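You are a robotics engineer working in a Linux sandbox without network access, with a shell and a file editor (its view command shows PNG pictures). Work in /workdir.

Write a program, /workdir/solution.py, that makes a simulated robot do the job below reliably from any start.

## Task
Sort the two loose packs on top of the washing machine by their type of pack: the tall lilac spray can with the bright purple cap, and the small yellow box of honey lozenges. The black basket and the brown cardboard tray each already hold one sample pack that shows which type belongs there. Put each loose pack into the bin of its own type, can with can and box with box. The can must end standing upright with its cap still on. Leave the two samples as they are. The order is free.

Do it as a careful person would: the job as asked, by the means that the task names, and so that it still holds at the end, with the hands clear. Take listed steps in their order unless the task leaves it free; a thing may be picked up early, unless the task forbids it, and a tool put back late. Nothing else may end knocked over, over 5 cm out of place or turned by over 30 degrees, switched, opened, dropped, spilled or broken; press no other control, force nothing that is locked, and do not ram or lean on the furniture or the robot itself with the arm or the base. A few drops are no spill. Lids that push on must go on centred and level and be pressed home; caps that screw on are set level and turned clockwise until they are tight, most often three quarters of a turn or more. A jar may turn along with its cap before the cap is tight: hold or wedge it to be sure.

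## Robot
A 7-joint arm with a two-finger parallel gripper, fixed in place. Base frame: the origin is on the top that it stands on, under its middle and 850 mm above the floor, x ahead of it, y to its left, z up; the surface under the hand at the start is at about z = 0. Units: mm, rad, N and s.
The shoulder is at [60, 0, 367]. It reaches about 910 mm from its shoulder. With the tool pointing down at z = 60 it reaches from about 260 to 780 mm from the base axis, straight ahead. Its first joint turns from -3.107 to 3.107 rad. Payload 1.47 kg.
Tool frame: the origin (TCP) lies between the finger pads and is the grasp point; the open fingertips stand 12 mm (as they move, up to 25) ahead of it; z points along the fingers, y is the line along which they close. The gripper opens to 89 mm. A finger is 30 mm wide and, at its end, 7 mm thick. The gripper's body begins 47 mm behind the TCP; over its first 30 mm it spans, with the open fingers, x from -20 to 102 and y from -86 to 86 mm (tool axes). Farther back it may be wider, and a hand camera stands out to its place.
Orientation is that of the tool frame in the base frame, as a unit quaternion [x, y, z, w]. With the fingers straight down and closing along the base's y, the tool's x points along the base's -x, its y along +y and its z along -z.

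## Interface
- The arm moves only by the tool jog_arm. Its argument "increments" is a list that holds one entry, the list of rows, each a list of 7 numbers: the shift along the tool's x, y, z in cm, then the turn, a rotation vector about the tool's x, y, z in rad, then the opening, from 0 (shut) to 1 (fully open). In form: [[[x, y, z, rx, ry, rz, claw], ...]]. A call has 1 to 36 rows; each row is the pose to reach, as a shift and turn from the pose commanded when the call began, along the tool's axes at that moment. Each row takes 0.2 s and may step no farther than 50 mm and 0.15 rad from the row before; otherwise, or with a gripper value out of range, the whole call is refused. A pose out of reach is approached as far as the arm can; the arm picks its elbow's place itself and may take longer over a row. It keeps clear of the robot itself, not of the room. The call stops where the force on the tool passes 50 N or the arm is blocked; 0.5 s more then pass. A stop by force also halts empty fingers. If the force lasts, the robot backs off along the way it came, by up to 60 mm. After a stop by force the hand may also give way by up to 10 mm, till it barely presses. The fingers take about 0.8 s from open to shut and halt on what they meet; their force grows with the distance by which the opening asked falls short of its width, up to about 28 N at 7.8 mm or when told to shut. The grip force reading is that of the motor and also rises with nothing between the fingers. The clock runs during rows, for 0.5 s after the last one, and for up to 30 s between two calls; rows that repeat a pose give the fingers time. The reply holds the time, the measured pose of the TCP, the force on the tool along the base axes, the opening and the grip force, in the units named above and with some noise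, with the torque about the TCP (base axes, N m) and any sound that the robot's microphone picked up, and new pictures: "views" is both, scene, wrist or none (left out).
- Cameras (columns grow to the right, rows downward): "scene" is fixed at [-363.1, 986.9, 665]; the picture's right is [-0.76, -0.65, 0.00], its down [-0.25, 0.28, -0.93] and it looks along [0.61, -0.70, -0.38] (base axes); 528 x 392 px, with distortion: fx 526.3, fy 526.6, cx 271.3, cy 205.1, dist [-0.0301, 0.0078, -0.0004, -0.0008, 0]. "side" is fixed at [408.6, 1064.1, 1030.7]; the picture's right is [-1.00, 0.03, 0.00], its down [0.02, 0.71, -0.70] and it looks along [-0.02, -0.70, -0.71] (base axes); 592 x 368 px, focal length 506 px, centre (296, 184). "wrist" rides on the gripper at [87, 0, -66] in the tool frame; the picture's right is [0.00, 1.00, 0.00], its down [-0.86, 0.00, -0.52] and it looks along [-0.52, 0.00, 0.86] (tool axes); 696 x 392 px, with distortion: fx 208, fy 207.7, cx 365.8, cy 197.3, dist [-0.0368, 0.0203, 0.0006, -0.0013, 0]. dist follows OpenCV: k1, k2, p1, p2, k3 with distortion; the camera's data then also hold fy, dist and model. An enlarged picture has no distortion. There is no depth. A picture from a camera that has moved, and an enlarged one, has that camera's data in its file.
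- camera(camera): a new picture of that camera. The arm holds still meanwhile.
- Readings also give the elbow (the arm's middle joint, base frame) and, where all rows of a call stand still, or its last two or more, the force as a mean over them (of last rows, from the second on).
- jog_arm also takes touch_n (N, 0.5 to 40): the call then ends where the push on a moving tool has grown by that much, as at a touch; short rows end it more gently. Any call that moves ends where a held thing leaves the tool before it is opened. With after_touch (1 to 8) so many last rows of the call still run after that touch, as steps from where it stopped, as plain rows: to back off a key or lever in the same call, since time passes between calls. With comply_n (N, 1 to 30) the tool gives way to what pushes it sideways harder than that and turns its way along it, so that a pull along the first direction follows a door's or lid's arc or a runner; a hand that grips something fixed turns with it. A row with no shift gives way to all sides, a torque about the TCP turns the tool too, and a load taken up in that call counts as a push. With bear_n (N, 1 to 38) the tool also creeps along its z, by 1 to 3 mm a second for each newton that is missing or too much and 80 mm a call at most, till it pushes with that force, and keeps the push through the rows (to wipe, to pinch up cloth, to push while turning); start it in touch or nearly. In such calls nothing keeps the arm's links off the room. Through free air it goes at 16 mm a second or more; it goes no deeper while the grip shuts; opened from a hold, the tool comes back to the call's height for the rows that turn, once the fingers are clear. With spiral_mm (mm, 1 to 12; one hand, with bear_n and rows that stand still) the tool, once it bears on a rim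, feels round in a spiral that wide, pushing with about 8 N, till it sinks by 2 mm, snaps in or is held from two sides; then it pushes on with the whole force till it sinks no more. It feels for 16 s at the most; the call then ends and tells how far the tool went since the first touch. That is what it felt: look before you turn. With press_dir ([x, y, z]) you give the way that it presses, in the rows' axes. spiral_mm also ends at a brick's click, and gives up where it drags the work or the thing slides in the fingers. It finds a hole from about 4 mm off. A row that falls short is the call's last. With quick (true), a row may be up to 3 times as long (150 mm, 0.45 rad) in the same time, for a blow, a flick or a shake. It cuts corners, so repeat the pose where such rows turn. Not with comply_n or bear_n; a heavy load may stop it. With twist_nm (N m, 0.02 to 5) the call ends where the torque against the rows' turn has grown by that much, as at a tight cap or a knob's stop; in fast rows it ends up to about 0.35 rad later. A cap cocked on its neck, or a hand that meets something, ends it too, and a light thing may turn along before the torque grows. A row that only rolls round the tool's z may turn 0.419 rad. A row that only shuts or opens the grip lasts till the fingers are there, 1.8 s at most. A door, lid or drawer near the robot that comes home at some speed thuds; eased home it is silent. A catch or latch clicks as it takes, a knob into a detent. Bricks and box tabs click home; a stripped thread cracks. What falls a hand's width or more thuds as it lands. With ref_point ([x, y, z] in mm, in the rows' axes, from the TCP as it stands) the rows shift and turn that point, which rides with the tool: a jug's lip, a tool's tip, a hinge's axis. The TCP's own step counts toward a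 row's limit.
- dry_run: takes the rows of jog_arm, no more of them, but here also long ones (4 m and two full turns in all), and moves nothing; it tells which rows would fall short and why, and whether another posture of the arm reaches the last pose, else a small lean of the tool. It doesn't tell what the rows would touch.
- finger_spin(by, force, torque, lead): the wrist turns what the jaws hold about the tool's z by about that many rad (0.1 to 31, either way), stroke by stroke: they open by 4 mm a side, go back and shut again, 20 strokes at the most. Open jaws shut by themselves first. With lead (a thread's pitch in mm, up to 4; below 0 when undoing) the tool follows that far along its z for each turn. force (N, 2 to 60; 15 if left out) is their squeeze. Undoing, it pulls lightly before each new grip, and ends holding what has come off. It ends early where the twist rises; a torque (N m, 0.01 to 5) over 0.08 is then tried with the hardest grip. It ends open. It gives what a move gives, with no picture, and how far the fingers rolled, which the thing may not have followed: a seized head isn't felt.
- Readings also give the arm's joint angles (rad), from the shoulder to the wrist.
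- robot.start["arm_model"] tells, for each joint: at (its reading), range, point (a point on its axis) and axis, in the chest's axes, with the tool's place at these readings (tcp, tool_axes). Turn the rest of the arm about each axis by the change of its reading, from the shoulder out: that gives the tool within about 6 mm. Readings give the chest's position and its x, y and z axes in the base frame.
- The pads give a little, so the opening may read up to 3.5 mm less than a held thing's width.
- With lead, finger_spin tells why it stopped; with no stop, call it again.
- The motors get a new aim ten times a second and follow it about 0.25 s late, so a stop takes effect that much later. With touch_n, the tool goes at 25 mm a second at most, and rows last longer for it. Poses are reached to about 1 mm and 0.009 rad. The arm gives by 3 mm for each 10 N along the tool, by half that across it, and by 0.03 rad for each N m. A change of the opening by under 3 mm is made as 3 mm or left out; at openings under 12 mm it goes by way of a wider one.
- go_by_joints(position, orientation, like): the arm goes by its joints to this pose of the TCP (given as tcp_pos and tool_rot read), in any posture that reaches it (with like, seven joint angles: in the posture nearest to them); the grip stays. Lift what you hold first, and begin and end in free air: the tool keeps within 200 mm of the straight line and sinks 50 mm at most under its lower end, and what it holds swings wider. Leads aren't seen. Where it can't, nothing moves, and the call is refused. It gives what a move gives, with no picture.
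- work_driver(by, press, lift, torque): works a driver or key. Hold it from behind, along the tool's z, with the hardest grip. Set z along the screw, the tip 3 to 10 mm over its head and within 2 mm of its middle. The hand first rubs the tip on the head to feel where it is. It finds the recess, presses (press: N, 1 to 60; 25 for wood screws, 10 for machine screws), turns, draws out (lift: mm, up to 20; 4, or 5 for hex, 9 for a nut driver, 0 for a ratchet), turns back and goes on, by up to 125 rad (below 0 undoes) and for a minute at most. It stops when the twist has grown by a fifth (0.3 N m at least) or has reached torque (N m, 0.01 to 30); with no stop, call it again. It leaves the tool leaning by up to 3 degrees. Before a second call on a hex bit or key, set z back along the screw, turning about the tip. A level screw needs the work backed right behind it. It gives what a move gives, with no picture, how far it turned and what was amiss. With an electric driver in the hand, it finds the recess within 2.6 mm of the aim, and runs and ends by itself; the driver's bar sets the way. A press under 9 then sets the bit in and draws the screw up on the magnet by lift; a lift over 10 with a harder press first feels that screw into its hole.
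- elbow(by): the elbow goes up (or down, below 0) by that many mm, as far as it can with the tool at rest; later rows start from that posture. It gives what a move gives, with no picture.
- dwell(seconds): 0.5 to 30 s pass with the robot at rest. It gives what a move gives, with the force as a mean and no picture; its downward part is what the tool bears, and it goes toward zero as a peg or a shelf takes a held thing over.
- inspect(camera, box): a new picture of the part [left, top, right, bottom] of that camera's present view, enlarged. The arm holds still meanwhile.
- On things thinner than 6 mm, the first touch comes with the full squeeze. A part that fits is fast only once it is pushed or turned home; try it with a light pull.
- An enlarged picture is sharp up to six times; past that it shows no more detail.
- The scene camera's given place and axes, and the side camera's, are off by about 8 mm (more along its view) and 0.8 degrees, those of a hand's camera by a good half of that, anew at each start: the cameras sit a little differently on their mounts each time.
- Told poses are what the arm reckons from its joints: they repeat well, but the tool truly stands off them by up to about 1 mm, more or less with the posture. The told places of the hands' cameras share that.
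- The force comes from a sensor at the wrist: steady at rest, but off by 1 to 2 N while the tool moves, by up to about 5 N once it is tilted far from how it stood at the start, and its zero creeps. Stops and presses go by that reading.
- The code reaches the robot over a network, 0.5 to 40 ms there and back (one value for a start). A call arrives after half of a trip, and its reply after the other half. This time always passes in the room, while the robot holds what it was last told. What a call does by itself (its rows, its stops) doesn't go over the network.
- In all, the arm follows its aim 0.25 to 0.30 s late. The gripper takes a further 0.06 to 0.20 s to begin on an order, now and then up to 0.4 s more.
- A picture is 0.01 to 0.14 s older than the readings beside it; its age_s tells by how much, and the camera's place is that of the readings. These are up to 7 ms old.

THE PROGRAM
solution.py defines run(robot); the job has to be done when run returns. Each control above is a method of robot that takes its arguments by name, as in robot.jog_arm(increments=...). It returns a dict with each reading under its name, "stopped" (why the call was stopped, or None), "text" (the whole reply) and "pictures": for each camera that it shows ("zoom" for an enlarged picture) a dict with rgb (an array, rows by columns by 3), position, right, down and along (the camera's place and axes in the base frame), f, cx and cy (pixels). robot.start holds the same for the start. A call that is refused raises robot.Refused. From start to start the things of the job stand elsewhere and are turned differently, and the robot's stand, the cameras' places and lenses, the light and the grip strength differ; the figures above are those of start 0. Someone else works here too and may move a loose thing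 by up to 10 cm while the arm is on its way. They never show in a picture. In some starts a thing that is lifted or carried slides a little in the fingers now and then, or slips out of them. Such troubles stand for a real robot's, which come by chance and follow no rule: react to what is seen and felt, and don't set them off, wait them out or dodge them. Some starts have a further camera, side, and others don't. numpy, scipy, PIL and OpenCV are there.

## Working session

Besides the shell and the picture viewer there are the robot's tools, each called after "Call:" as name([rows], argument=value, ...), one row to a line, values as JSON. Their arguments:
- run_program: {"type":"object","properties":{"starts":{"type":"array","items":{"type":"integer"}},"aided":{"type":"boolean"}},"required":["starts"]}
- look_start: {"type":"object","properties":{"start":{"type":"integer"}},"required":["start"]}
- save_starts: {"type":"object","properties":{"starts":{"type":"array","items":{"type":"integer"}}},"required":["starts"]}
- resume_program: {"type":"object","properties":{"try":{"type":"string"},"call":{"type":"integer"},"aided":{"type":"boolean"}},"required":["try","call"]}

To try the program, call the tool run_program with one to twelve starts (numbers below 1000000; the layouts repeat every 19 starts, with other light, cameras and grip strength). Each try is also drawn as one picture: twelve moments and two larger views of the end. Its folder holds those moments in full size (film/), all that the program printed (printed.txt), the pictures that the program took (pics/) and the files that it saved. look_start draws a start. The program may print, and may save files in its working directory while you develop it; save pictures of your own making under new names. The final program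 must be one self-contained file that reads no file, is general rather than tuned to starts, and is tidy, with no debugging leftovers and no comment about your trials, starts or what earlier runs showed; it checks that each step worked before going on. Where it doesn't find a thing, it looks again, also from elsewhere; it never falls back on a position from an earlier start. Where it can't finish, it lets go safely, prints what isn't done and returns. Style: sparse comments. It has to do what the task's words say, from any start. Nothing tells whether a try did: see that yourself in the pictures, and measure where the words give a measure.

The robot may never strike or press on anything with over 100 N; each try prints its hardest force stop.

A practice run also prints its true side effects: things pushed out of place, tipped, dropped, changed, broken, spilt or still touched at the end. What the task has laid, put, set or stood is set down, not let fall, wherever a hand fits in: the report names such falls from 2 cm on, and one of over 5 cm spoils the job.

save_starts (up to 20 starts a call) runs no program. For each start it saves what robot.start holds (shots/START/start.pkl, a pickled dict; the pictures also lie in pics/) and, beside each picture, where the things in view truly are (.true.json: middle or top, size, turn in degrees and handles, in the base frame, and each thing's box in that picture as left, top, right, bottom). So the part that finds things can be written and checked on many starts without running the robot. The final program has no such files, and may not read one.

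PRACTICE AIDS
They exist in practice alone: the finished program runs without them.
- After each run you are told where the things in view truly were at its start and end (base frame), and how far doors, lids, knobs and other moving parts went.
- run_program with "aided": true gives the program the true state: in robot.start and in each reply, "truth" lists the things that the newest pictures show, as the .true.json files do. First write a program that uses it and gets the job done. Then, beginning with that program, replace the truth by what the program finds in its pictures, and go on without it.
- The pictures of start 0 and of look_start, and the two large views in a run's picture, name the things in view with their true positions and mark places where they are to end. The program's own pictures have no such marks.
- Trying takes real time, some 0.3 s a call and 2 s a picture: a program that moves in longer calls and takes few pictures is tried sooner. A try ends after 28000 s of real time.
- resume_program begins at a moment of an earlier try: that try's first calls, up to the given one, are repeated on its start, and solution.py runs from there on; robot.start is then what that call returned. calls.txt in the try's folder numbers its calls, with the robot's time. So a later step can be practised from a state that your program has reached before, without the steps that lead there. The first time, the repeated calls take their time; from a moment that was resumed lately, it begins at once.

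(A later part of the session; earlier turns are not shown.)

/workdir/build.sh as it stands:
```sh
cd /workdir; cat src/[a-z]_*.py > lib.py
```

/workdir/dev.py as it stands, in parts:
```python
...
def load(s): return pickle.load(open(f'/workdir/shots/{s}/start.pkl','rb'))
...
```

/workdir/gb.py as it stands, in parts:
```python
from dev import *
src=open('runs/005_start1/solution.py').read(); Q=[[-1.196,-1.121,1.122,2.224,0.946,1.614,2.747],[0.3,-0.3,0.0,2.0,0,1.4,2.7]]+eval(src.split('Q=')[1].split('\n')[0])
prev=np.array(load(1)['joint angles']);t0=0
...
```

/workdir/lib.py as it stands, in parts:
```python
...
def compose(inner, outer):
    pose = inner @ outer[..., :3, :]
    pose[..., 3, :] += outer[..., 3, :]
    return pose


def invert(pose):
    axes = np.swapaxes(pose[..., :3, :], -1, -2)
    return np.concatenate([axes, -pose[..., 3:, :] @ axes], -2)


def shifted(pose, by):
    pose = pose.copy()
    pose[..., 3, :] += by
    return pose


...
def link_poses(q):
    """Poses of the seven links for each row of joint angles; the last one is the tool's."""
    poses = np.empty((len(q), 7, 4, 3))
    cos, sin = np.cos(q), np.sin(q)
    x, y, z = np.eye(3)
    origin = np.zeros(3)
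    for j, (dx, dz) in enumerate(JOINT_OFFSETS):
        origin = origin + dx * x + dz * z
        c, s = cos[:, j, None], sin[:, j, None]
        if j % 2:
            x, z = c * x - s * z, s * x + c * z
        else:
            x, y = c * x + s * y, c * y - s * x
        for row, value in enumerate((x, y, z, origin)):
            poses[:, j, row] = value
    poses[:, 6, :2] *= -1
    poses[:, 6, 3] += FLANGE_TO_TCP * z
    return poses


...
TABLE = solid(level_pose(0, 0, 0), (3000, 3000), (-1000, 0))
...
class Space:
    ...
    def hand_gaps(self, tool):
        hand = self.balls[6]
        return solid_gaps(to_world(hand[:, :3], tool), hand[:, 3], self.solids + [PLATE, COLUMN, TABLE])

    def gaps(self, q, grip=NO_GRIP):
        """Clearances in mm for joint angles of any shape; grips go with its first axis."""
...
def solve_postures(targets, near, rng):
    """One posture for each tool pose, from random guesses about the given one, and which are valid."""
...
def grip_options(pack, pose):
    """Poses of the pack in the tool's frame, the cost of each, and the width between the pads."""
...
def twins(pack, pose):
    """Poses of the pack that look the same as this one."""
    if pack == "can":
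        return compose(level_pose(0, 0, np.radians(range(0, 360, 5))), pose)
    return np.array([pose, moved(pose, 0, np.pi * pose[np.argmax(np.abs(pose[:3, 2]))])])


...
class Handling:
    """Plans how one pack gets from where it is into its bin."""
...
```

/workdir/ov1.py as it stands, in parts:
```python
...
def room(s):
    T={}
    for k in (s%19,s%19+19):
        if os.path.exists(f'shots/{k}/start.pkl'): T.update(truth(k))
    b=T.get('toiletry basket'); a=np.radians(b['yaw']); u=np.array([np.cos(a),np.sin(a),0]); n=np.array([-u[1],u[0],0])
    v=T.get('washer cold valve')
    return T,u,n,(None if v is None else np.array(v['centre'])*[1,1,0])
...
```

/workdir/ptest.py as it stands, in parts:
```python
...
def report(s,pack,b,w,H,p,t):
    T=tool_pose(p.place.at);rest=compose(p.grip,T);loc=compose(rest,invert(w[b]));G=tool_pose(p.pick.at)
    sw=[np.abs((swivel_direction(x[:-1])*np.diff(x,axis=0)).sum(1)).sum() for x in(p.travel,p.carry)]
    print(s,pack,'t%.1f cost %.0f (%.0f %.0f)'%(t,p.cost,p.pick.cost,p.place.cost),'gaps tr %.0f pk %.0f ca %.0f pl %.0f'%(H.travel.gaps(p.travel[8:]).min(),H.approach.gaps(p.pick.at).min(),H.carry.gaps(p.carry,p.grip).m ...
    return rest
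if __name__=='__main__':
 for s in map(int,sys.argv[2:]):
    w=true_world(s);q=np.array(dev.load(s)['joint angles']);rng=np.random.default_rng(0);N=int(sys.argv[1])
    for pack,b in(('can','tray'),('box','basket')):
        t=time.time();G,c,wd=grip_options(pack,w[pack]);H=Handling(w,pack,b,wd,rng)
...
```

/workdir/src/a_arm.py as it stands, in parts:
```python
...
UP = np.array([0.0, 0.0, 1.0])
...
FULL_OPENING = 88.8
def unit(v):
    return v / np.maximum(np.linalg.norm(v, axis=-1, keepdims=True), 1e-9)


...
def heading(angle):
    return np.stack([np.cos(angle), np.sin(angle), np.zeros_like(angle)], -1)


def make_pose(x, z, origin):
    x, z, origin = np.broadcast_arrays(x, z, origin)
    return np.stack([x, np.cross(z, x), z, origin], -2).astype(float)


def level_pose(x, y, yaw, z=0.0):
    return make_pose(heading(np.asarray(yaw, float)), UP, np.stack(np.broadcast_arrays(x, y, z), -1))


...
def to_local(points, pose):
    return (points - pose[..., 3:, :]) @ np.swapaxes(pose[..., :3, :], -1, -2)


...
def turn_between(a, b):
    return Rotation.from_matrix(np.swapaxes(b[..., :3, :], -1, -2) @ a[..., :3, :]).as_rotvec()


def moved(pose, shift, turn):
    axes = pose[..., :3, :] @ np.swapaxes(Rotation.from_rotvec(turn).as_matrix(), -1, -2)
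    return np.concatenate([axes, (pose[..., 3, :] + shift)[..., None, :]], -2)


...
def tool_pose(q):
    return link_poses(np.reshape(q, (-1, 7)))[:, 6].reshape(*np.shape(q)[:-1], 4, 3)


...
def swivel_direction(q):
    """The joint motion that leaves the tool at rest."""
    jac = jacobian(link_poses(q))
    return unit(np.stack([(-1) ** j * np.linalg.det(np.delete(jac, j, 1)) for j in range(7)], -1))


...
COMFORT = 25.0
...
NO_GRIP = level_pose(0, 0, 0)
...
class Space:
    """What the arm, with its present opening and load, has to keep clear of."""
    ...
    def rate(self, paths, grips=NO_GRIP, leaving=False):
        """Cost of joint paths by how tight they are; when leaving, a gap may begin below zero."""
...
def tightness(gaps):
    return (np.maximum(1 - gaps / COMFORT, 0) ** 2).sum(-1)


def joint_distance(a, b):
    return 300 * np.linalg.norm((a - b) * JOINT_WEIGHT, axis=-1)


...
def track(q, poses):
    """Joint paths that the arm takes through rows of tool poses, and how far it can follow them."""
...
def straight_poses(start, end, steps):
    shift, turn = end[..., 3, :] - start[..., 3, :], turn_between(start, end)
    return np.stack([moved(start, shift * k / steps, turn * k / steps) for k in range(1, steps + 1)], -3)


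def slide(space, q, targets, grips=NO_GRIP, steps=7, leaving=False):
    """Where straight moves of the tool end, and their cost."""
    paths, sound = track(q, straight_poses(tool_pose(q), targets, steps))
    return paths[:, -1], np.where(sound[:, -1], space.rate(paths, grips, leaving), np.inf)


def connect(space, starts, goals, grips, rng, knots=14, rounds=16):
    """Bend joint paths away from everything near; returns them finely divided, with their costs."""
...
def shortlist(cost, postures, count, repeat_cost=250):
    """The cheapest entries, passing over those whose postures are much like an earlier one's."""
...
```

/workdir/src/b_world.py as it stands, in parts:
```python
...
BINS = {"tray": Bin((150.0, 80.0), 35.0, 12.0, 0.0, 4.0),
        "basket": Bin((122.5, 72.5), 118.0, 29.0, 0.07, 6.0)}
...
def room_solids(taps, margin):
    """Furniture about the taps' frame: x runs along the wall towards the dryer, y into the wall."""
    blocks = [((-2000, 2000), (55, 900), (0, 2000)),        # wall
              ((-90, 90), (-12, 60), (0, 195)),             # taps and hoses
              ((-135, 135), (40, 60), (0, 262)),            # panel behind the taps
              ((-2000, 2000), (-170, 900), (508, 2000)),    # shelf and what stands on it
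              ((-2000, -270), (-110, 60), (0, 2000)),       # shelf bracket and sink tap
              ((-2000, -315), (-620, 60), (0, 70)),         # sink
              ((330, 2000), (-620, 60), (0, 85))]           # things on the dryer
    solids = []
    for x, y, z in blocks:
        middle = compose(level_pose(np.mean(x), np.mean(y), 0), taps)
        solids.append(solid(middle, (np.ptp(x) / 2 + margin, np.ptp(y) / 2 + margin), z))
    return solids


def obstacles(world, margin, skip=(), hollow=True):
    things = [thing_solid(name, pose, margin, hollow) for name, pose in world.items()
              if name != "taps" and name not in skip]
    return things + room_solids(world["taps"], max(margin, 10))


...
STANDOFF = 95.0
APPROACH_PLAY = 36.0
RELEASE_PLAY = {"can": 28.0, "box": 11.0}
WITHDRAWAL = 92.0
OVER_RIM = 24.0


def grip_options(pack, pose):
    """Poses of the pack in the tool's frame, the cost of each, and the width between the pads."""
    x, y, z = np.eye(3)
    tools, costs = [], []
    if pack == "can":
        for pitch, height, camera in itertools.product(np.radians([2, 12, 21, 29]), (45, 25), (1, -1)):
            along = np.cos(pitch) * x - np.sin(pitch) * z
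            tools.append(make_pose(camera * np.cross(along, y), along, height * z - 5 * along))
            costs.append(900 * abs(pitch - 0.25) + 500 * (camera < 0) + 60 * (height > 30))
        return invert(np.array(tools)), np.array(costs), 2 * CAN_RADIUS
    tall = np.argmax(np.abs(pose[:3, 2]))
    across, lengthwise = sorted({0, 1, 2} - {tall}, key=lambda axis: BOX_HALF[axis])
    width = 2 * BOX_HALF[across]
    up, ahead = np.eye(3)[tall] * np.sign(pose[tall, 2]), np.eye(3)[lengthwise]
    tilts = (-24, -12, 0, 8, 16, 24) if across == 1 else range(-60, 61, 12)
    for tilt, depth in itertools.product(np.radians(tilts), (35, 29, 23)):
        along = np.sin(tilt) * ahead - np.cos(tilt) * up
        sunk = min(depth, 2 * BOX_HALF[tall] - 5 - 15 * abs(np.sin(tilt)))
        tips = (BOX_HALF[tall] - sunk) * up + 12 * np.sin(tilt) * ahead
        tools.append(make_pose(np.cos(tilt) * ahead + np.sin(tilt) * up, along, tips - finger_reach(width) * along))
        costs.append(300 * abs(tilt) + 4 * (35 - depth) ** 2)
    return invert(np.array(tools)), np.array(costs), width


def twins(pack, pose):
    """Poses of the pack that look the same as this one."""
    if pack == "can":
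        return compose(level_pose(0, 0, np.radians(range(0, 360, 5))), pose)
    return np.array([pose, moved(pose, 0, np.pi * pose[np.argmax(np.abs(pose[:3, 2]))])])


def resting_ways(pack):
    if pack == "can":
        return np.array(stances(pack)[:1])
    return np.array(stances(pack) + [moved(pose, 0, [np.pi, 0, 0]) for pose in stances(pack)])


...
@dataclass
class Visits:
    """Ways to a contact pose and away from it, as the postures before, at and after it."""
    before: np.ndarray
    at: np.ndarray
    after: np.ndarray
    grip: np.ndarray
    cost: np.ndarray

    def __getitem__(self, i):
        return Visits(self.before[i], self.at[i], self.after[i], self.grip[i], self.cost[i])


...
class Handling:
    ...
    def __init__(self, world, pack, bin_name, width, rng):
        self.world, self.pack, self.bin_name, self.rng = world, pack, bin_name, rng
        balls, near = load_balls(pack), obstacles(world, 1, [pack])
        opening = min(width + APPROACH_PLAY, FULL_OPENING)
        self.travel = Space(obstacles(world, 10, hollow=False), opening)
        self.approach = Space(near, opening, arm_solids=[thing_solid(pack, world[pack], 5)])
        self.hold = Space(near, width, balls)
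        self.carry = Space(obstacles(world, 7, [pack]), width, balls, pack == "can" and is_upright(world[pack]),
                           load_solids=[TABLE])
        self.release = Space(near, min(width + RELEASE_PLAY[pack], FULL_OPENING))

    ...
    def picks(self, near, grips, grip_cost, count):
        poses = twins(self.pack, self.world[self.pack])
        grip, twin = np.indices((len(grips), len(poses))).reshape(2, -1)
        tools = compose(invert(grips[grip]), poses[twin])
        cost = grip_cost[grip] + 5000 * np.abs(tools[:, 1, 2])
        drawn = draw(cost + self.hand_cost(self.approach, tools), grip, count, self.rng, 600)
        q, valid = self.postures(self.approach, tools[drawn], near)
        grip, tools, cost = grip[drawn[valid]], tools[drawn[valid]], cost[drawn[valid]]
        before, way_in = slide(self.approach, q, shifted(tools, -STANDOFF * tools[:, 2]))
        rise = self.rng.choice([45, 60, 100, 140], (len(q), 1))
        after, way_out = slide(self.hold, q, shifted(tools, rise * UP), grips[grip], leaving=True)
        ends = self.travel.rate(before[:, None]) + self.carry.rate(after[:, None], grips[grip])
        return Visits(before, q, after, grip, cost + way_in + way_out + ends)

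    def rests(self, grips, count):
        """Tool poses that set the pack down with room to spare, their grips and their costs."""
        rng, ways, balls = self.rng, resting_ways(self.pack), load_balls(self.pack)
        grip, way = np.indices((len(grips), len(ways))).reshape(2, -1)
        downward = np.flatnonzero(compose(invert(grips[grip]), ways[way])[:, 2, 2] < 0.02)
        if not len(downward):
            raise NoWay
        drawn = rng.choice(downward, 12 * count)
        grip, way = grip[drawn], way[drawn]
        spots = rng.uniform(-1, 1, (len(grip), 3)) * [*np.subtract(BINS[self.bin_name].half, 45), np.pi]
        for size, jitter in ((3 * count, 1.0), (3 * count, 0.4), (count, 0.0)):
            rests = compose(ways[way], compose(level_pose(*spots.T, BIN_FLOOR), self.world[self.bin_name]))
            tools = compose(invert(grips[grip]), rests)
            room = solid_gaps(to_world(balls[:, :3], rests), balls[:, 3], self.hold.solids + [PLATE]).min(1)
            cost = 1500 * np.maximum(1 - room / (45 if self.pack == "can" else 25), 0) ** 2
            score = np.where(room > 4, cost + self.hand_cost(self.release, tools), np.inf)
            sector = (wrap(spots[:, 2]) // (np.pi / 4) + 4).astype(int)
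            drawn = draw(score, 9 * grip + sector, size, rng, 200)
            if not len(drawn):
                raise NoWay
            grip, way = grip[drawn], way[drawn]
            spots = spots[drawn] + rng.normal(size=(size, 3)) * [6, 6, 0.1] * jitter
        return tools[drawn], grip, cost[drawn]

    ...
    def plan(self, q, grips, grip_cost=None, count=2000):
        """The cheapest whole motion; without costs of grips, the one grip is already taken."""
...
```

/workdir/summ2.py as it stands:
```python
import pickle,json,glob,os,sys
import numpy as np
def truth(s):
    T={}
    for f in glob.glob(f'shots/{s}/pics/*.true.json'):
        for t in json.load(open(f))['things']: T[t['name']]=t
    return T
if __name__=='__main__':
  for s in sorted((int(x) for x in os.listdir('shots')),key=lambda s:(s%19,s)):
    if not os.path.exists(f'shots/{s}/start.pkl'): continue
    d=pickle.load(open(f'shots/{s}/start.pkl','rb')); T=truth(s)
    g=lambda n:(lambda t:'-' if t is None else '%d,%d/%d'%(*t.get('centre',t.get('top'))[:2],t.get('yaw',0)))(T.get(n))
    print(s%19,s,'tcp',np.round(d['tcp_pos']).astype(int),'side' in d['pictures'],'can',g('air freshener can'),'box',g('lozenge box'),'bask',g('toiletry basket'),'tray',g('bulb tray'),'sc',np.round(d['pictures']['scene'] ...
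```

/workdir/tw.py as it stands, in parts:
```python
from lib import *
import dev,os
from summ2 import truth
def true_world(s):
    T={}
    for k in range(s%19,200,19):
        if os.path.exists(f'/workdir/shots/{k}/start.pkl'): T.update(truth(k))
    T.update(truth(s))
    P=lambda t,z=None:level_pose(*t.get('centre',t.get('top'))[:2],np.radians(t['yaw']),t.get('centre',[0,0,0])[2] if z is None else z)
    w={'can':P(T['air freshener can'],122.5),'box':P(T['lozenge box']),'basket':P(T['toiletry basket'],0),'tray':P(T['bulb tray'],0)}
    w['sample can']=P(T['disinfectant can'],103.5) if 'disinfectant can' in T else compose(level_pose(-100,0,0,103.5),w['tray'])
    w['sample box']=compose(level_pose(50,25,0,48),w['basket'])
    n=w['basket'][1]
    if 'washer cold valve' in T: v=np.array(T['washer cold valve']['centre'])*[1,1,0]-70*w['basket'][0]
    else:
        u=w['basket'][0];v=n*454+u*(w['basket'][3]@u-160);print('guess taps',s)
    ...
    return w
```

```bash
cd /workdir && export OMP_NUM_THREADS=1 OPENBLAS_NUM_THREADS=1 && cat p1.txt; cat > h3.py <<'E'
from tw import *
import collections
from pdiag_names import names
np.set_printoptions(suppress=True,precision=2,linewidth=170)
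for s in (11,16):
    w=true_world(s);rng=np.random.default_rng(0);q=np.array(dev.load(s)['joint angles']);w['can']=shifted(w['can'],[2000,0,0]);print(s,w['box'][3],w['box'][0])
    G,c,wd=grip_options('box',w['box']);H=Handling(w,'box','basket',wd,rng);n=names(H.approach,w)
    for k in range(2,len(G),3):
      for tw_ in twins('box',w['box']):
        T=compose(invert(G[k]),tw_);hg=H.approach.hand_gaps(T[None])[0]
        Q,v=solve_postures(np.repeat(T[None],400,0),q,rng)
        if not v.any():print(k,'noik','hand %.0f'%hg.min(),hg.argmin());continue
        g=H.approach.gaps(Q[v]);m=g.min(1);arm=np.delete(g,[i for i,x in enumerate(n) if x.startswith('hand')],1);an=[x for x in n if not x.startswith('hand')];i=arm.min(1).argmax()
        print(k,T[2],v.sum(),'hand %.0f'%hg.min(),hg.argmin(),'arm %.0f'%arm[i].min(),an[arm[i].argmin()],Q[v][i])
E
cat > pdiag_names.py <<'E'
from lib import *
def names(sp,w):
    def nm(s):
        for k,p in w.items():
            if k!='taps' and np.hypot(*(np.array(s[:2])-p[3,:2]))<1:return k
        if s[7]==-1000:return 'table'
        return {508:'shelf'}.get(s[7],{195:'taps',262:'panel',70:'sink',85:'dryer'}.get(s[8],'wall'))
    n=['arm-'+nm(s) for s in sp.solids+sp.arm_solids+[TABLE]]+['hand-'+nm(s) for s in sp.solids+[TABLE]]+['mast','plate','column','self1','self2','self3']+['q%d'%i for i in range(1,8)]
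    if sp.load is not None:n+=['load-'+nm(s) for s in sp.solids+sp.load_solids]+['load-plate','load-col','load-mast','load-arm']
    return n
E
python h3.py
```

```text
0 can t2.6 cost 1275 (156 122) gaps tr 40 pk 40 ca 39 pl 49 len 833 164 sw 0.4 0.1 rest [ 70.   1. 127.] yaw 93 pitch 12 z 149
0 box t2.8 cost 4816 (345 2704) gaps tr 29 pk 33 ca 10 pl 3 len 1035 429 sw 1.0 0.1 rest [-35.  -3.  39.] yaw -85 pitch 102 z 59
1 can t2.6 cost 905 (228 125) gaps tr 34 pk 50 ca 39 pl 44 len 399 154 sw 0.2 0.0 rest [ 66.  -2. 126.] yaw 101 pitch 12 z 169
1 box t3.2 cost 3605 (880 1596) gaps tr 21 pk 25 ca 21 pl 10 len 739 364 sw 0.4 0.2 rest [-54.   2.  39.] yaw -137 pitch 90 z 72
3 can t2.8 cost 2614 (389 235) gaps tr 33 pk 41 ca 36 pl 21 len 716 273 sw 0.2 0.5 rest [ 40.  -8. 126.] yaw -177 pitch 21 z 169
3 box t3.3 cost 3540 (416 2038) gaps tr 24 pk 20 ca 20 pl 6 len 735 312 sw 0.2 0.2 rest [-51.   3.  39.] yaw 45 pitch 82 z 66
4 can t2.5 cost 1605 (300 236) gaps tr 34 pk 29 ca 27 pl 34 len 757 313 sw 0.3 0.1 rest [ 28.  -3. 127.] yaw 156 pitch 21 z 149
4 box t3.0 cost 3412 (512 1617) gaps tr 22 pk 37 ca 10 pl 10 len 375 676 sw 0.7 1.3 rest [-53.  -5.  39.] yaw -136 pitch 82 z 60
5 can t2.8 cost 1173 (285 270) gaps tr 35 pk 34 ca 32 pl 46 len 500 118 sw 0.5 0.0 rest [ 38.  -4. 127.] yaw -139 pitch 21 z 169
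5 box t3.3 cost 2378 (216 1375) gaps tr 35 pk 37 ca 28 pl 8 len 466 208 sw 0.8 0.0 rest [-51.  -4.  39.] yaw -41 pitch 82 z 60
6 can t2.4 cost 1704 (168 126) gaps tr 26 pk 26 ca 37 pl 47 len 956 176 sw 0.6 0.1 rest [ 53.  -1. 126.] yaw 109 pitch 12 z 149
6 box t2.9 cost 3436 (277 1880) gaps tr 28 pk 30 ca 13 pl 4 len 783 344 sw 0.5 0.6 rest [-45.  -4.  39.] yaw -34 pitch 82 z 60
7 can t2.8 cost 1293 (173 113) gaps tr 39 pk 45 ca 38 pl 54 len 785 222 sw 0.9 0.0 rest [ 61.  -2. 127.] yaw 80 pitch 12 z 149
7 box t3.2 cost 4369 (289 2755) gaps tr 32 pk 34 ca 14 pl 0 len 753 411 sw 0.4 1.0 rest [-42.   0.  39.] yaw -93 pitch 114 z 58
8 can FAIL ['<module>14', 'plan650', 'shortlist369']
8 box FAIL ['<module>14', 'plan650', 'shortlist369']
9 can t2.3 cost 2783 (431 210) gaps tr 29 pk 22 ca 28 pl 27 len 895 185 sw 0.9 0.0 rest [ 31.  -0. 126.] yaw 147 pitch 21 z 169
9 box t2.9 cost 3866 (232 2257) gaps tr 24 pk 22 ca 16 pl 10 len 937 363 sw 1.2 0.7 rest [-55.  -6.  39.] yaw -138 pitch 82 z 60
11 [190. 159.  35.] [ 0.73 -0.68  0.  ]
2 [-0.3   0.28 -0.91] 277 hand -17 1 arm 6 plate [ 1.07  0.69 -0.87  2.75 -1.74 -0.87  2.72]
2 [ 0.3  -0.28 -0.91] 291 hand -9 12 arm -14 plate [ 2.47 -1.81 -1.81  2.92 -1.92  2.16 -0.16]
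5 [-0.15  0.14 -0.98] 56 hand -12 1 arm 3 plate [ 2.46 -1.7  -1.75  2.84  1.41 -1.44 -0.23]
5 [ 0.15 -0.14 -0.98] 54 hand -6 11 arm -9 plate [-0.05  1.33  1.27  2.82  1.44 -1.44 -2.79]
8 [ 0.  0. -1.] 51 hand -5 11 arm -3 plate [ 0.51  0.28  0.58  2.71  2.46 -0.25 -0.65]
8 [ 0.  0. -1.] 25 hand -5 11 arm -3 plate [ 1.72  0.41 -1.13  2.84 -1.88 -0.39  0.13]
11 [ 0.1  -0.09 -0.99] 61 hand -6 11 arm -7 plate [ 1.    0.3   0.3   2.71  2.34 -0.3  -0.32]
11 [-0.1   0.09 -0.99] 31 hand -5 11 arm 1 plate [ 1.93  1.37 -1.3   2.86 -1.39 -1.44 -0.17]
14 [ 0.2  -0.19 -0.96] 118 hand -6 11 arm -11 plate [ 0.06  1.28  1.23  2.79  1.47 -1.44  0.42]
14 [-0.2   0.19 -0.96] 73 hand -6 11 arm 5 plate [-1.44 -1.27  1.92  2.82 -1.43 -1.44 -0.34]
17 [ 0.3  -0.28 -0.91] 277 hand -9 12 arm -14 plate [-0.68  1.84  1.32  2.93 -1.94  2.2   2.97]
17 [-0.3   0.28 -0.91] 288 hand -6 11 arm 6 plate [ 1.48  1.21 -1.13  2.76 -1.5  -1.44 -0.46]
16 [298. 262.  35.] [-0.68 -0.73  0.  ]
2 [ 0.28  0.3  -0.91] 295 hand -11 1 arm 47 q5 [-1.3  -0.44  2.37  2.61  2.47  0.25  1.06]
2 [-0.28 -0.3  -0.91] 336 hand -9 1 arm 66 mast [ 0.74  0.46  0.09  2.25 -0.05  0.85  0.05]
5 [ 0.14  0.15 -0.98] 328 hand -11 1 arm 60 plate [ 0.99  0.4  -0.37  2.46 -2.09 -0.2  -1.19]
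5 [-0.14 -0.15 -0.98] 344 hand -10 1 arm 62 q4 [ 0.32  0.39  0.47  2.45 -0.33  0.58  0.26]
8 [ 0.  0. -1.] 283 hand -10 1 arm 66 q3 [-1.67 -0.74  2.27  2.2  -2.16 -0.67 -0.93]
8 [ 0.  0. -1.] 352 hand -10 1 arm 68 self3 [-1.58 -0.81  2.16  2.22 -2.04 -0.74  2.11]
11 [-0.09 -0.1  -0.99] 268 hand -10 1 arm 57 mast [-1.35 -0.51  2.29  2.48  0.76  0.6   2.61]
11 [ 0.09  0.1  -0.99] 356 hand -11 1 arm 66 self3 [-1.65 -0.61  2.24  2.42 -1.87 -0.5   1.85]
14 [-0.19 -0.2  -0.96] 281 hand -10 1 arm 50 q7 [-1.39 -0.6   2.28  2.36  0.68  0.8   2.66]
14 [ 0.19  0.2  -0.96] 342 hand -11 1 arm 60 q4 [ 0.58  0.36  0.06  2.48 -2.33 -0.04  2.15]
17 [-0.28 -0.3  -0.91] 270 hand -9 1 arm 48 q7 [-1.43 -0.71  2.28  2.21  0.64  1.01  2.67]
17 [ 0.28  0.3  -0.91] 327 hand -11 1 arm 47 q4 [ 1.85  0.45 -0.78  2.61  2.46  0.25 -2.07]
```

```bash
cd /workdir && export OMP_NUM_THREADS=1 OPENBLAS_NUM_THREADS=1 && python - <<'E'
p='src/b_world.py';s=open(p).read()
s=s.replace("((330, 2000), (-620, 60), (0, 85))]           # things on the dryer","((410, 2000), (-620, 60), (0, 70))]           # things on the dryer")
s=s.replace("APPROACH_PLAY = 36.0","APPROACH_PLAY = {\"can\": 35.0, \"box\": 26.0}").replace("width + APPROACH_PLAY,","width + APPROACH_PLAY[pack],")
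s=s.replace('''def twins(pack, pose):
    """Poses of the pack that look the same as this one."""
    if pack == "can":
        return compose(level_pose(0, 0, np.radians(range(0, 360, 5))), pose)
    return np.array([pose, moved(pose, 0, np.pi * pose[np.argmax(np.abs(pose[:3, 2]))])])
''','''def twins(pack, pose):
    """Poses in which the pack may be taken: those that look the same, and a box rocked by the fingers."""
    if pack == "can":
        return compose(level_pose(0, 0, np.radians(range(0, 360, 5))), pose)
    tall = np.argmax(np.abs(pose[:3, 2]))
    poses = [pose, moved(pose, 0, np.pi * pose[tall])]
    if tall == 1:
        return np.array(poses)
    rock = np.cross(pose[1], UP)
    return np.array([moved(p, 20 * np.cross(UP, rock) * angle + 8 * abs(angle) * UP, rock * angle)
                     for p in poses for angle in (0, -0.13, 0.13, -0.26, 0.26)])
''')
s=s.replace("cost = grip_cost[grip] + 5000 * np.abs(tools[:, 1, 2])","cost = grip_cost[grip] + 3000 * np.abs(tools[:, 1, 2])")
open(p,'w').write(s)
p='ptest.py';s=open(p).read()
s=s.replace("(('can','tray'),('box','basket'))","(('box','basket'),('can','tray'))[:int(os.environ.get('K',2))]")
s=s.replace("    return rest\n","""    if os.environ.get('V'):
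        from pdiag_names import names
        for nm,sp,a,b in(('in',H.approach,p.pick.at,p.pick.before),('lift',H.hold,p.pick.at,p.pick.after),('low',H.hold,p.place.at,p.place.before),('out',H.release,p.place.at,p.place.after)):
            g=sp.gaps(track(a[None],straight_poses(tool_pose(a),tool_pose(b),20)[None])[0],p.grip)[0].min(0);n=names(sp,w);print('     ',nm,[(n[i],int(g[i])) for i in np.argsort(g)[:4] if g[i]<18],end='')
        print(' roll %.2f'%G[1,2])
    return rest
""")
open(p,'w').write(s)
E
sh build.sh; export K=1 V=1; (python ptest.py 2000 0 7 13 3 9 4 > p1.txt 2>&1 &) ; python ptest.py 2000 11 16 12 17 15 1  > p2.txt 2>&1; sleep 3; cat p1.txt p2.txt
```

```text
0 box t2.6 cost 4571 (458 2861) gaps tr 47 pk 38 ca 10 pl 4 len 340 671 sw 0.3 1.1 rest [-40.   1.  39.] yaw -90 pitch 114 z 64
      in []      lift []      low [('hand-basket', 5), ('arm-shelf', 10), ('hand-sample box', 12), ('load-basket', 12)]      out [('hand-basket', 4), ('hand-sample box', 8)] roll -0.00
7 box t2.3 cost 4359 (775 1981) gaps tr 30 pk 23 ca 12 pl 2 len 347 1048 sw 0.4 0.7 rest [-51.  -1.  39.] yaw 49 pitch 82 z 61
      in []      lift []      low [('hand-basket', 5), ('arm-shelf', 11), ('load-sample box', 12), ('load-basket', 16)]      out [('hand-basket', 2)] roll -0.13
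13 box t2.5 cost 4566 (749 2348) gaps tr 19 pk 16 ca 17 pl 3 len 982 385 sw 2.1 0.2 rest [-52.  -2.  39.] yaw 44 pitch 82 z 61
      in [('hand-can', 16)]      lift []      low [('hand-basket', 6), ('load-sample box', 11), ('hand-taps', 14), ('load-basket', 16)]      out [('hand-basket', 3), ('hand-taps', 11)] roll 0.13
3 box t2.4 cost 5018 (470 2204) gaps tr 32 pk 22 ca 16 pl 2 len 961 300 sw 0.5 0.5 rest [-52.   1.  39.] yaw 50 pitch 82 z 66
      in []      lift []      low [('hand-basket', 5), ('load-basket', 11), ('load-sample box', 13), ('arm-shelf', 16)]      out [('hand-basket', 1)] roll -0.00
9 box t2.4 cost 4984 (267 2283) gaps tr 28 pk 35 ca 27 pl 3 len 1015 313 sw 1.5 0.4 rest [-49.  -3.  39.] yaw 45 pitch 82 z 60
      in []      lift []      low [('load-sample box', 2), ('hand-basket', 6), ('load-basket', 15)]      out [('hand-basket', 2)] roll 0.00
4 box t2.3 cost 3915 (418 2827) gaps tr 47 pk 38 ca 22 pl 4 len 250 408 sw 0.2 0.2 rest [-39.  -2.  39.] yaw -88 pitch 114 z 64
      in []      lift []      low [('hand-basket', 3), ('load-basket', 11), ('hand-sample box', 11)]      out [('hand-basket', 3), ('hand-sample box', 7)] roll 0.00
11 box t2.7 cost 5410 (3625 1255) gaps tr 25 pk 10 ca 23 pl 10 len 153 372 sw 0.0 0.3 rest [-50.   1.  39.] yaw 135 pitch 90 z 73
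      in [('plate', 10), ('q4', 15)]      lift [('load-plate', 0), ('q4', 14), ('plate', 15)]      low [('hand-basket', 11), ('hand-sample box', 12), ('load-basket', 17)]      out [('hand-sample box', 10), ('hand-basket', 11)] roll -0.26
16 box t2.9 cost 6799 (2509 1723) gaps tr 25 pk 7 ca 16 pl 1 len 431 609 sw 0.6 0.7 rest [-48.  -8.  39.] yaw 152 pitch 102 z 72
      in [('hand-basket', 7)]      lift [('hand-basket', 10)]      low [('hand-basket', 2), ('load-basket', 15)]      out [('hand-basket', 0)] roll -0.26
12 box t2.5 cost 4811 (409 2095) gaps tr 37 pk 36 ca 12 pl 9 len 456 413 sw 0.5 0.8 rest [-57.   6.  39.] yaw 135 pitch 82 z 66
      in []      lift []      low [('load-basket', 5), ('hand-sample box', 12), ('hand-basket', 14), ('arm-shelf', 16)]      out [('hand-sample box', 9), ('hand-basket', 11)] roll 0.00
17 box t2.4 cost 4798 (274 1837) gaps tr 28 pk 35 ca 10 pl 6 len 258 960 sw 0.1 1.7 rest [-52.  -3.  39.] yaw -39 pitch 82 z 60
      in []      lift []      low [('hand-basket', 9), ('arm-shelf', 11), ('load-basket', 14), ('load-sample box', 17)]      out [('hand-basket', 5), ('hand-sample box', 15)] roll 0.00
15 box t2.5 cost 2649 (417 1719) gaps tr 34 pk 19 ca 22 pl 5 len 244 260 sw 0.0 0.3 rest [-56.  -4.  39.] yaw -133 pitch 90 z 66
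      in []      lift []      low [('hand-basket', 6), ('load-basket', 12), ('load-sample box', 16)]      out [('hand-basket', 4)] roll -0.00
1 box t2.6 cost 3518 (541 1333) gaps tr 13 pk 31 ca 19 pl 8 len 1013 457 sw 0.6 0.5 rest [-47.  -5.  39.] yaw -38 pitch 82 z 66
      in []      lift []      low [('hand-basket', 10), ('hand-sample box', 14), ('load-basket', 15)]      out [('hand-basket', 7), ('hand-sample box', 12)] roll -0.00
```

```bash
cd /workdir && export OMP_NUM_THREADS=1 OPENBLAS_NUM_THREADS=1 && python - <<'E'
p='src/a_arm.py';s=open(p).read()
s=s.replace("    return (np.maximum(1 - gaps / COMFORT, 0) ** 2).sum(-1)","    return (np.maximum(1 - gaps / COMFORT, 0) ** 2 + 2 * np.maximum(1 - gaps / 10, 0) ** 2).sum(-1)")
open(p,'w').write(s)
p='src/b_world.py';s=open(p).read()
s=s.replace('''        for pitch, height, camera in itertools.product(np.radians([2, 12, 21, 29]), (45, 25), (1, -1)):
            along = np.cos(pitch) * x - np.sin(pitch) * z
''','''        for (degrees, height), camera in itertools.product(CAN_GRIPS, (1, -1)):
            pitch = np.radians(degrees)
            along = np.cos(pitch) * x - np.sin(pitch) * z
''').replace("costs.append(900 * abs(pitch - 0.25) + 500 * (camera < 0) + 60 * (height > 30))","costs.append(900 * abs(pitch - 0.15) + 600 * (camera < 0))")
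s=s.replace("OVER_RIM = 24.0\n","OVER_RIM = 24.0\nCAN_GRIPS = [(2, 25), (2, 40), (10, 35), (19, 42), (27, 44)]    # degrees down, mm over the middle\n")
s=s.replace("cost = 1500 * np.maximum(1 - room / (45 if self.pack == \"can\" else 25), 0) ** 2","cost = 1500 * tightness(room[:, None] / (2 if self.pack == \"can\" else 1))")
s=s.replace('''class Visits:
    """Ways to a contact pose and away from it, as the postures before, at and after it."""
    before: np.ndarray
    at: np.ndarray
    after: np.ndarray
    grip: np.ndarray
''','''class Visits:
    """Ways to a contact pose and away from it, as the postures before, at and after it."""
    before: np.ndarray
    at: np.ndarray
    after: np.ndarray
    grip: np.ndarray
''')
open(p,'w').write(s)
E
cat > src/d_motion.py <<'E'

# ---------------------------------------------------------------- moving the robot


class Interrupted(Exception):
    """A step did not end as planned, so the job has to be looked at anew."""


class Arm:
    def __init__(self, robot):
        self.robot, self.reading = robot, robot.start
        self.opening = FULL_OPENING

    @property
    def q(self):
        return np.array(self.reading["joint angles"], float)

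    @property
    def tool(self):
        return tool_pose(self.q)

    @property
    def width(self):
        return self.reading["grip_width"]

    def jog(self, poses, **options):
        """Run rows through these tool poses; returns why the call was stopped, if it was."""
        here, claw = self.tool, float(np.clip(self.opening / FULL_OPENING, 0, 1))
        shifts = (poses[:, 3] - here[3]) @ here[:3].T / 10
        turns = turn_between(here, poses) @ here[:3].T
        rows = [[*map(float, shift), *map(float, turn), claw] for shift, turn in zip(shifts, turns)]
        self.reading = self.robot.jog_arm(increments=[rows], views="none", **options)
        return self.reading["stopped"]

    def set_opening(self, opening):
        self.opening = opening
        self.jog(np.array([self.tool] * 2))

    def move(self, target, stride=20.0, **options):
        """Go straight to a tool pose; returns why it stopped short, if it did."""
        while True:
            here = self.tool
            length = max(np.linalg.norm(target[3] - here[3]), 250 * np.linalg.norm(turn_between(here, target)))
            poses = straight_poses(here, target, int(length / stride) + 1)
            stopped = self.jog(poses[:36], **options)
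            if stopped or len(poses) <= 36:
                return stopped

    def go(self, target, stride=20.0, **options):
        stopped = self.move(target, stride, **options)
        if stopped or np.linalg.norm(self.tool[3] - target[3]) > 6:
            raise Interrupted(stopped or "the arm fell short")

    def swivel(self, posture):
        """Bring the elbow round to the given posture while the tool stays where it is."""
        for _ in range(4):
            q = self.q
            direction = swivel_direction(q[None])[0]
            amount = (posture - q) @ direction
            if abs(amount) < 0.1:
                return
            like = track((q + np.clip(amount, -0.3, 0.3) * direction)[None], self.tool[None, None])[0][0, -1]
            try:
                self.reading = self.robot.go_by_joints(position=self.reading["tcp_pos"],
                                                       orientation=self.reading["tool_rot"], like=like.tolist())
            except self.robot.Refused:
                return
            if self.reading["stopped"]:
                raise Interrupted(self.reading["stopped"])
            if np.abs(self.q - q).max() < 0.02:
                return

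    def follow(self, path, space, grip=NO_GRIP):
        """Follow a joint path by rows, setting the elbow right wherever the rows would stray from it."""
        path = pace(path, 26.0 if space.load is None else 18.0)
        poses, planned = tool_pose(path), space.gaps(path, grip)
        floor = np.minimum(np.maximum(np.minimum(planned, COMFORT) - 9, 0), planned - 3)

        def clear_rows(first):
            rows = slice(first + 1, first + 15)
            ahead, sound = (x[0, 1:] for x in track(self.q[None], poses[None, rows]))
            good = sound & (space.gaps(ahead, grip) > floor[rows]).all(1) & (np.abs(ahead - path[rows]).max(1) < 0.35)
            return len(good) if good.all() else np.argmin(good)

        done = 0
        while done < len(path) - 1:
            if clear_rows(done) < min(8, len(path) - 1 - done):
                self.swivel(path[done])
            count = max(clear_rows(done), np.abs(self.q - path[done]).max() < 0.12)
            if not count:
                raise Interrupted("the elbow is off its path")
            stopped = self.jog(poses[done + 1:done + 1 + count])
            done += count
            if stopped or np.linalg.norm(self.tool[3] - poses[done, 3]) > 10:
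                raise Interrupted(stopped or "the arm fell short")
        self.swivel(path[-1])


def pace(path, stride):
    """Postures along a path, one for each row."""
    poses = tool_pose(path)
    steps = np.max([np.linalg.norm(np.diff(poses[:, 3], axis=0), axis=1),
                    260 * np.linalg.norm(turn_between(poses[:-1], poses[1:]), axis=1),
                    200 * np.abs(np.diff(path, axis=0)).max(1)], 0)
    along = np.concatenate([[0], np.cumsum(steps + 1e-6)])
    marks = np.linspace(0, along[-1], int(along[-1] / stride) + 2)
    return np.column_stack([np.interp(marks, along, joint) for joint in path.T])
E
cat > aided.py <<'E'

import pickle
TAPS=__TAPS__
NAMES={'air freshener can':'can','lozenge box':'box','toiletry basket':'basket','bulb tray':'tray','disinfectant can':'sample can','face mask box':'sample box'}
class Job:
    def __init__(s,robot):
        s.robot=robot;s.arm=Arm(robot);s.rng=np.random.default_rng(0);s.world={};s.log=[];s.held=None
        s.take(robot.start['truth'],robot.start['pictures'],'start')
        s.world.setdefault('sample box',compose(level_pose(50,25,0,49),s.world['basket']));s.world.setdefault('sample can',compose(level_pose(-100,0,0,104),s.world['tray']))
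        s.world['taps']=level_pose(*TAPS[min(TAPS,key=lambda k:np.hypot(*(np.array(k)-s.world['basket'][3,:2])))])
    def take(s,truth,pics,tag):
        for t in (truth['things'] if isinstance(truth,dict) else truth):
            n=NAMES.get(t['name'])
            if n and 'centre' in t:
                c=t['centre'];s.world[n]=level_pose(c[0],c[1],np.radians(t['yaw']),0 if n in BINS else c[2]+{'can':16.5,'sample can':17}.get(n,0))
        s.log.append(dict(tag=tag,q=s.arm.q,width=s.arm.width,pictures=pics,truth=truth,held=s.held,world=dict(s.world)))
    def look(s,tag):
        pics={};T=[]
        for c in s.robot.start['pictures']:
            r=s.robot.camera(camera=c);pics.update(r['pictures']);T+=r['truth']['things'] if isinstance(r['truth'],dict) else r['truth']
        s.take(T,pics,tag)
    def say(s,t):
        r=s.arm.reading;print(t,'t%.0f'%r['time'],'z%.1f'%r['tcp_pos'][2],'w',r['grip_width'],r['grasp_force'],r['force'],r['stopped'])
    def escape(s):
        sp=Space(obstacles(s.world,10,hollow=False),s.arm.width);q=s.arm.q
        if sp.gaps(q[None]).min()>8:return
        n=400;d=heading(s.rng.uniform(-np.pi,np.pi,n))*s.rng.uniform(30,160,(n,1))+UP*s.rng.choice([0,0,-20,30,80],(n,1))
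        T=shifted(np.array([s.arm.tool]*n),d);e,c=slide(sp,np.array([q]*n),T,steps=10,leaving=True)
        k=shortlist(c+3000*tightness(sp.gaps(e)-10),e,1)[0];s.arm.go(T[k]);print('escape',d[k].round())
    def survey(s):
        sp=Space(obstacles(s.world,20,hollow=False),s.arm.width);n=1500
        mid=np.mean([s.world[k][3] for k in('can','box','basket','tray')],0)*[1,1,0]
        el=s.rng.uniform(.8,1.5,(n,1));d=heading(s.rng.uniform(-np.pi,np.pi,n))*np.cos(el)-UP*np.sin(el)
        cam=make_pose(unit(np.cross(d,s.rng.normal(size=(n,3)))),d,mid-d*s.rng.uniform(380,520,(n,1)))
        T=compose(invert(np.array([[0,1,0],[-.855,0,-.519],[-.519,0,.855],[87,0,-66]])),cam)
        q,v=solve_postures(T,s.arm.q,s.rng);pts=np.array([s.world[k][3] for k in('can','box','basket','tray','sample can')]+[s.world['taps'][3]+170*UP])
        l=to_local(pts,cam);seen=((np.abs(l[...,0])<1.3*l[...,2])&(l[...,1]>-.75*l[...,2])&(l[...,1]<.4*l[...,2])).sum(1)
        c=np.where(v,sp.rate(q[:,None])+joint_distance(q,s.arm.q)-500*seen,np.inf);k=shortlist(c,q,8)
        P,cc=connect(sp,s.arm.q,q[k],NO_GRIP,s.rng);j=shortlist(cc-500*seen[k],q[k],1)[0];s.arm.follow(P[j],sp);s.look('survey')
    def transfer(s,pack,b):
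        a=s.arm;G,c,wd=grip_options(pack,s.world[pack]);H=Handling(s.world,pack,b,wd,s.rng);p=H.plan(a.q,G,c);print(pack,'cost %.0f'%p.cost);was=s.world[pack]
        a.set_opening(H.travel.opening);a.follow(p.travel,H.travel);s.look('standoff '+pack)
        g=tool_pose(p.pick.at)
        for k in(0,1,2):
            if np.linalg.norm(s.world[pack][3]-was[3])>3:raise Interrupted('moved at %d %s'%(k,s.world[pack][3]-was[3]))
            if k<2:a.go(shifted(g,-(45,0)[k]*g[2]),10);s.look('near '+pack)
        a.set_opening(wd-(3 if pack=='box' else 9));s.say('closed');s.held=(pack,p.grip)
        a.go(tool_pose(p.pick.after),12);s.say('lifted');s.look('lifted '+pack)
        a.follow(p.carry,H.carry,p.grip);s.look('over '+pack);s.say('over')
        r=tool_pose(p.place.at);o=a.tool;mid=straight_poses(o,r,20)[int(20*(1-22/(o[3,2]-r[3,2])))-1]
        st=a.move(mid,5,touch_n=4);s.say('low');s.look('low '+pack)
        if not st:a.move(r,2,touch_n=3) or a.move(shifted(r,-8*UP),1,touch_n=3)
        s.say('touch %.1f'%(a.tool[3,2]-r[3,2]))
        a.set_opening(H.release.opening);s.held=None;s.say('open');a.go(shifted(tool_pose(p.place.after),0),10);s.look('done '+pack)
def run(robot):
    j=Job(robot)
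    try:
        j.escape();j.survey()
        for pack,b in(('box','basket'),('can','tray')):
            for k in range(3):
                try:j.escape();j.transfer(pack,b);break
                except (Interrupted,NoWay) as e:
                    print('!!',repr(e));j.say('at');j.look('after trouble')
                    if j.held:return
        j.survey()
    finally: pickle.dump(j.log,open('log.pkl','wb'))
E
cat > mkaided.py <<'E'
from tw import *
T={}
for s in [0,1]+list(range(3,19)):
    w=true_world(s);T[tuple(map(float,w['basket'][3,:2]))]=(float(w['taps'][3,0]),float(w['taps'][3,1]),float(np.arctan2(w['taps'][0,1],w['taps'][0,0])))
open('solution.py','w').write(open('lib.py').read()+open('aided.py').read().replace('__TAPS__',repr(T)))
E
sh build.sh; python mkaided.py
```

```text
guess taps 14
```

Call:
run_program(starts=[1], aided=true)

```text
start 1: the program ran to its end; ended at 92 s after 94 calls; force stops 0; side effects: none; picture: runs/008_start1/film.png
truly, at the start (base frame, mm): lozenge box middle [266.0, 70.0, 35.0], turned 179.0 degrees; black basket top [360.0, -111.0, 3.0], turned 180.0 degrees; air freshener can middle [550.0, 95.0, 106.0], turned -137.0 degrees; bulb tray top [660.0, -91.0, 3.0], turned 180.0 degrees; air freshener can cap middle [550.0, 95.0, 220.0], turned -137.0 degrees; toiletry basket middle [360.0, -111.0, 59.0], turned 180.0 degrees; face mask box middle [310.0, -136.0, 49.0], turned 180.0 degrees; disinfectant can cap middle [760.0, -91.0, 179.0], turned 180.0 degrees; wool wash bottle middle [467.0, -284.0, 623.0], turned -179.0 degrees; stain powder tub middle [354.0, -302.0, 586.0], turned 179.0 degrees; bulb tray middle [660.0, -91.0, 18.0], turned 180.0 degrees; disinfectant can middle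 [760.0, -91.0, 87.0], turned 180.0 degrees; washer cold valve middle [450.0, -404.0, 170.0], turned to 90.0 degrees (shut 0.0, open 90.0); fabric softener bottle middle [582.0, -287.0, 653.0], turned -178.0 degrees; washer hot valve middle [590.0, -404.0, 170.0], turned to 90.0 degrees (shut 0.0, open 90.0); stain powder tub cap middle [354.0, -302.0, 637.0], turned 179.0 degrees
truly, at the end (base frame, mm): lozenge box middle [411.0, -108.0, 39.0], turned 140.0 degrees; black basket top [360.0, -111.0, 3.0], turned 180.0 degrees; air freshener can middle [604.0, -95.0, 110.0], turned -154.0 degrees; bulb tray top [660.0, -91.0, 3.0], turned 180.0 degrees; air freshener can cap middle [604.0, -95.0, 224.0], turned -154.0 degrees; disinfectant can cap middle [760.0, -91.0, 179.0], turned 180.0 degrees; disinfectant can middle [760.0, -91.0, 87.0], turned 180.0 degrees; bulb tray middle [660.0, -91.0, 18.0], turned 180.0 degrees; washing machine program dial middle [525.0, 174.0, -73.0], turned to 0.0 degrees (shut 0.0, open 315.0); washing machine soap drawer middle [706.0, 83.0, -80.0], slid to 0.0 (shut 0.0, open 200.0); toiletry basket middle [360.0, -111.0, 59.0], turned 180.0 degrees; washing machine power button middle [370.0, 166.0, -89.0], slid to -0.0 (shut 0.0, open 2.0); face mask box middle [310.0, -136.0, 49.0], turned 180.0 degrees
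truly, parts that move: washer cold valve turns from 0 (shut) to 90 (open) degrees: 90 at the start, 90 to 90 on the way, 90 at the end; washer hot valve turns from 0 (shut) to 90 (open) degrees: 90 at the start, 90 to 90 on the way, 90 at the end; washing machine power button slides from 0 (shut) to 2 (open) mm: -0 at the start, -0 to -0 on the way, -0 at the end; washing machine program dial turns from 0 (shut) to 315 (open) degrees: 0 at the start, 0 to 0 on the way, 0 at the end; washing machine start button slides from 0 (shut) to 2 (open) mm: -0 at the start, -0 to -0 on the way, -0 at the end; washing machine soap drawer slides from 0 (shut) to 200 (open) mm: 0 at the start, 0 to 0 on the way, 0 at the end; tumble dryer water tank slides from 0 (shut) to 200 (open) mm: 0 at the start, 0 to 0 on the way, 0 at the end; tumble dryer program dial turns from 0 (shut) to 315 (open) degrees: 0 at the start, 0 to 0 on the way, 0 at the end
box cost 4414
closed t30 z72.4 w 23.7 7.2 [-0.2, 0.0, 0.4] None
lifted t32 z173.4 w 23.7 7.1 [-0.1, 0.0, -0.5] None
over t38 z219.9 w 23.7 6.9 [-0.2, 0.3, -1.2] None
low t43 z105.2 w 23.7 6.6 [0.3, -0.4, -0.7] None
touch -0.8 t48 z75.6 w 23.7 6.9 [-0.3, 0.4, 0.7] stopped in row 3: the force on the tool changed by as much as was asked; the commanded pose now lies on the row's line, as far along as the tool got
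open t49 z75.6 w 35.1 0.1 [-0.1, 0.1, 0.3] None
can cost 1329
!! Interrupted('the elbow is off its path')
at t60 z262.3 w 88.3 0.1 [0.6, 0.6, -0.4] None
can cost 999
closed t74 z158.8 w 53.2 21.8 [0.5, 0.4, -0.3] None
lifted t75 z203.4 w 53.2 21.6 [0.7, 0.7, -3.7] None
over t78 z217.8 w 53.2 22.0 [0.5, 0.5, -3.8] None
low t80 z187.2 w 53.2 22.1 [0.5, 0.4, -3.6] None
touch 0.3 t85 z162.8 w 53.2 21.6 [0.5, 0.5, -3.3] stopped in row 4: the force on the tool changed by as much as was asked; the commanded pose now lies on the row's line, as far along as the tool got
open t86 z162.7 w 81.6 0.0 [0.4, 0.5, -0.2] None
```

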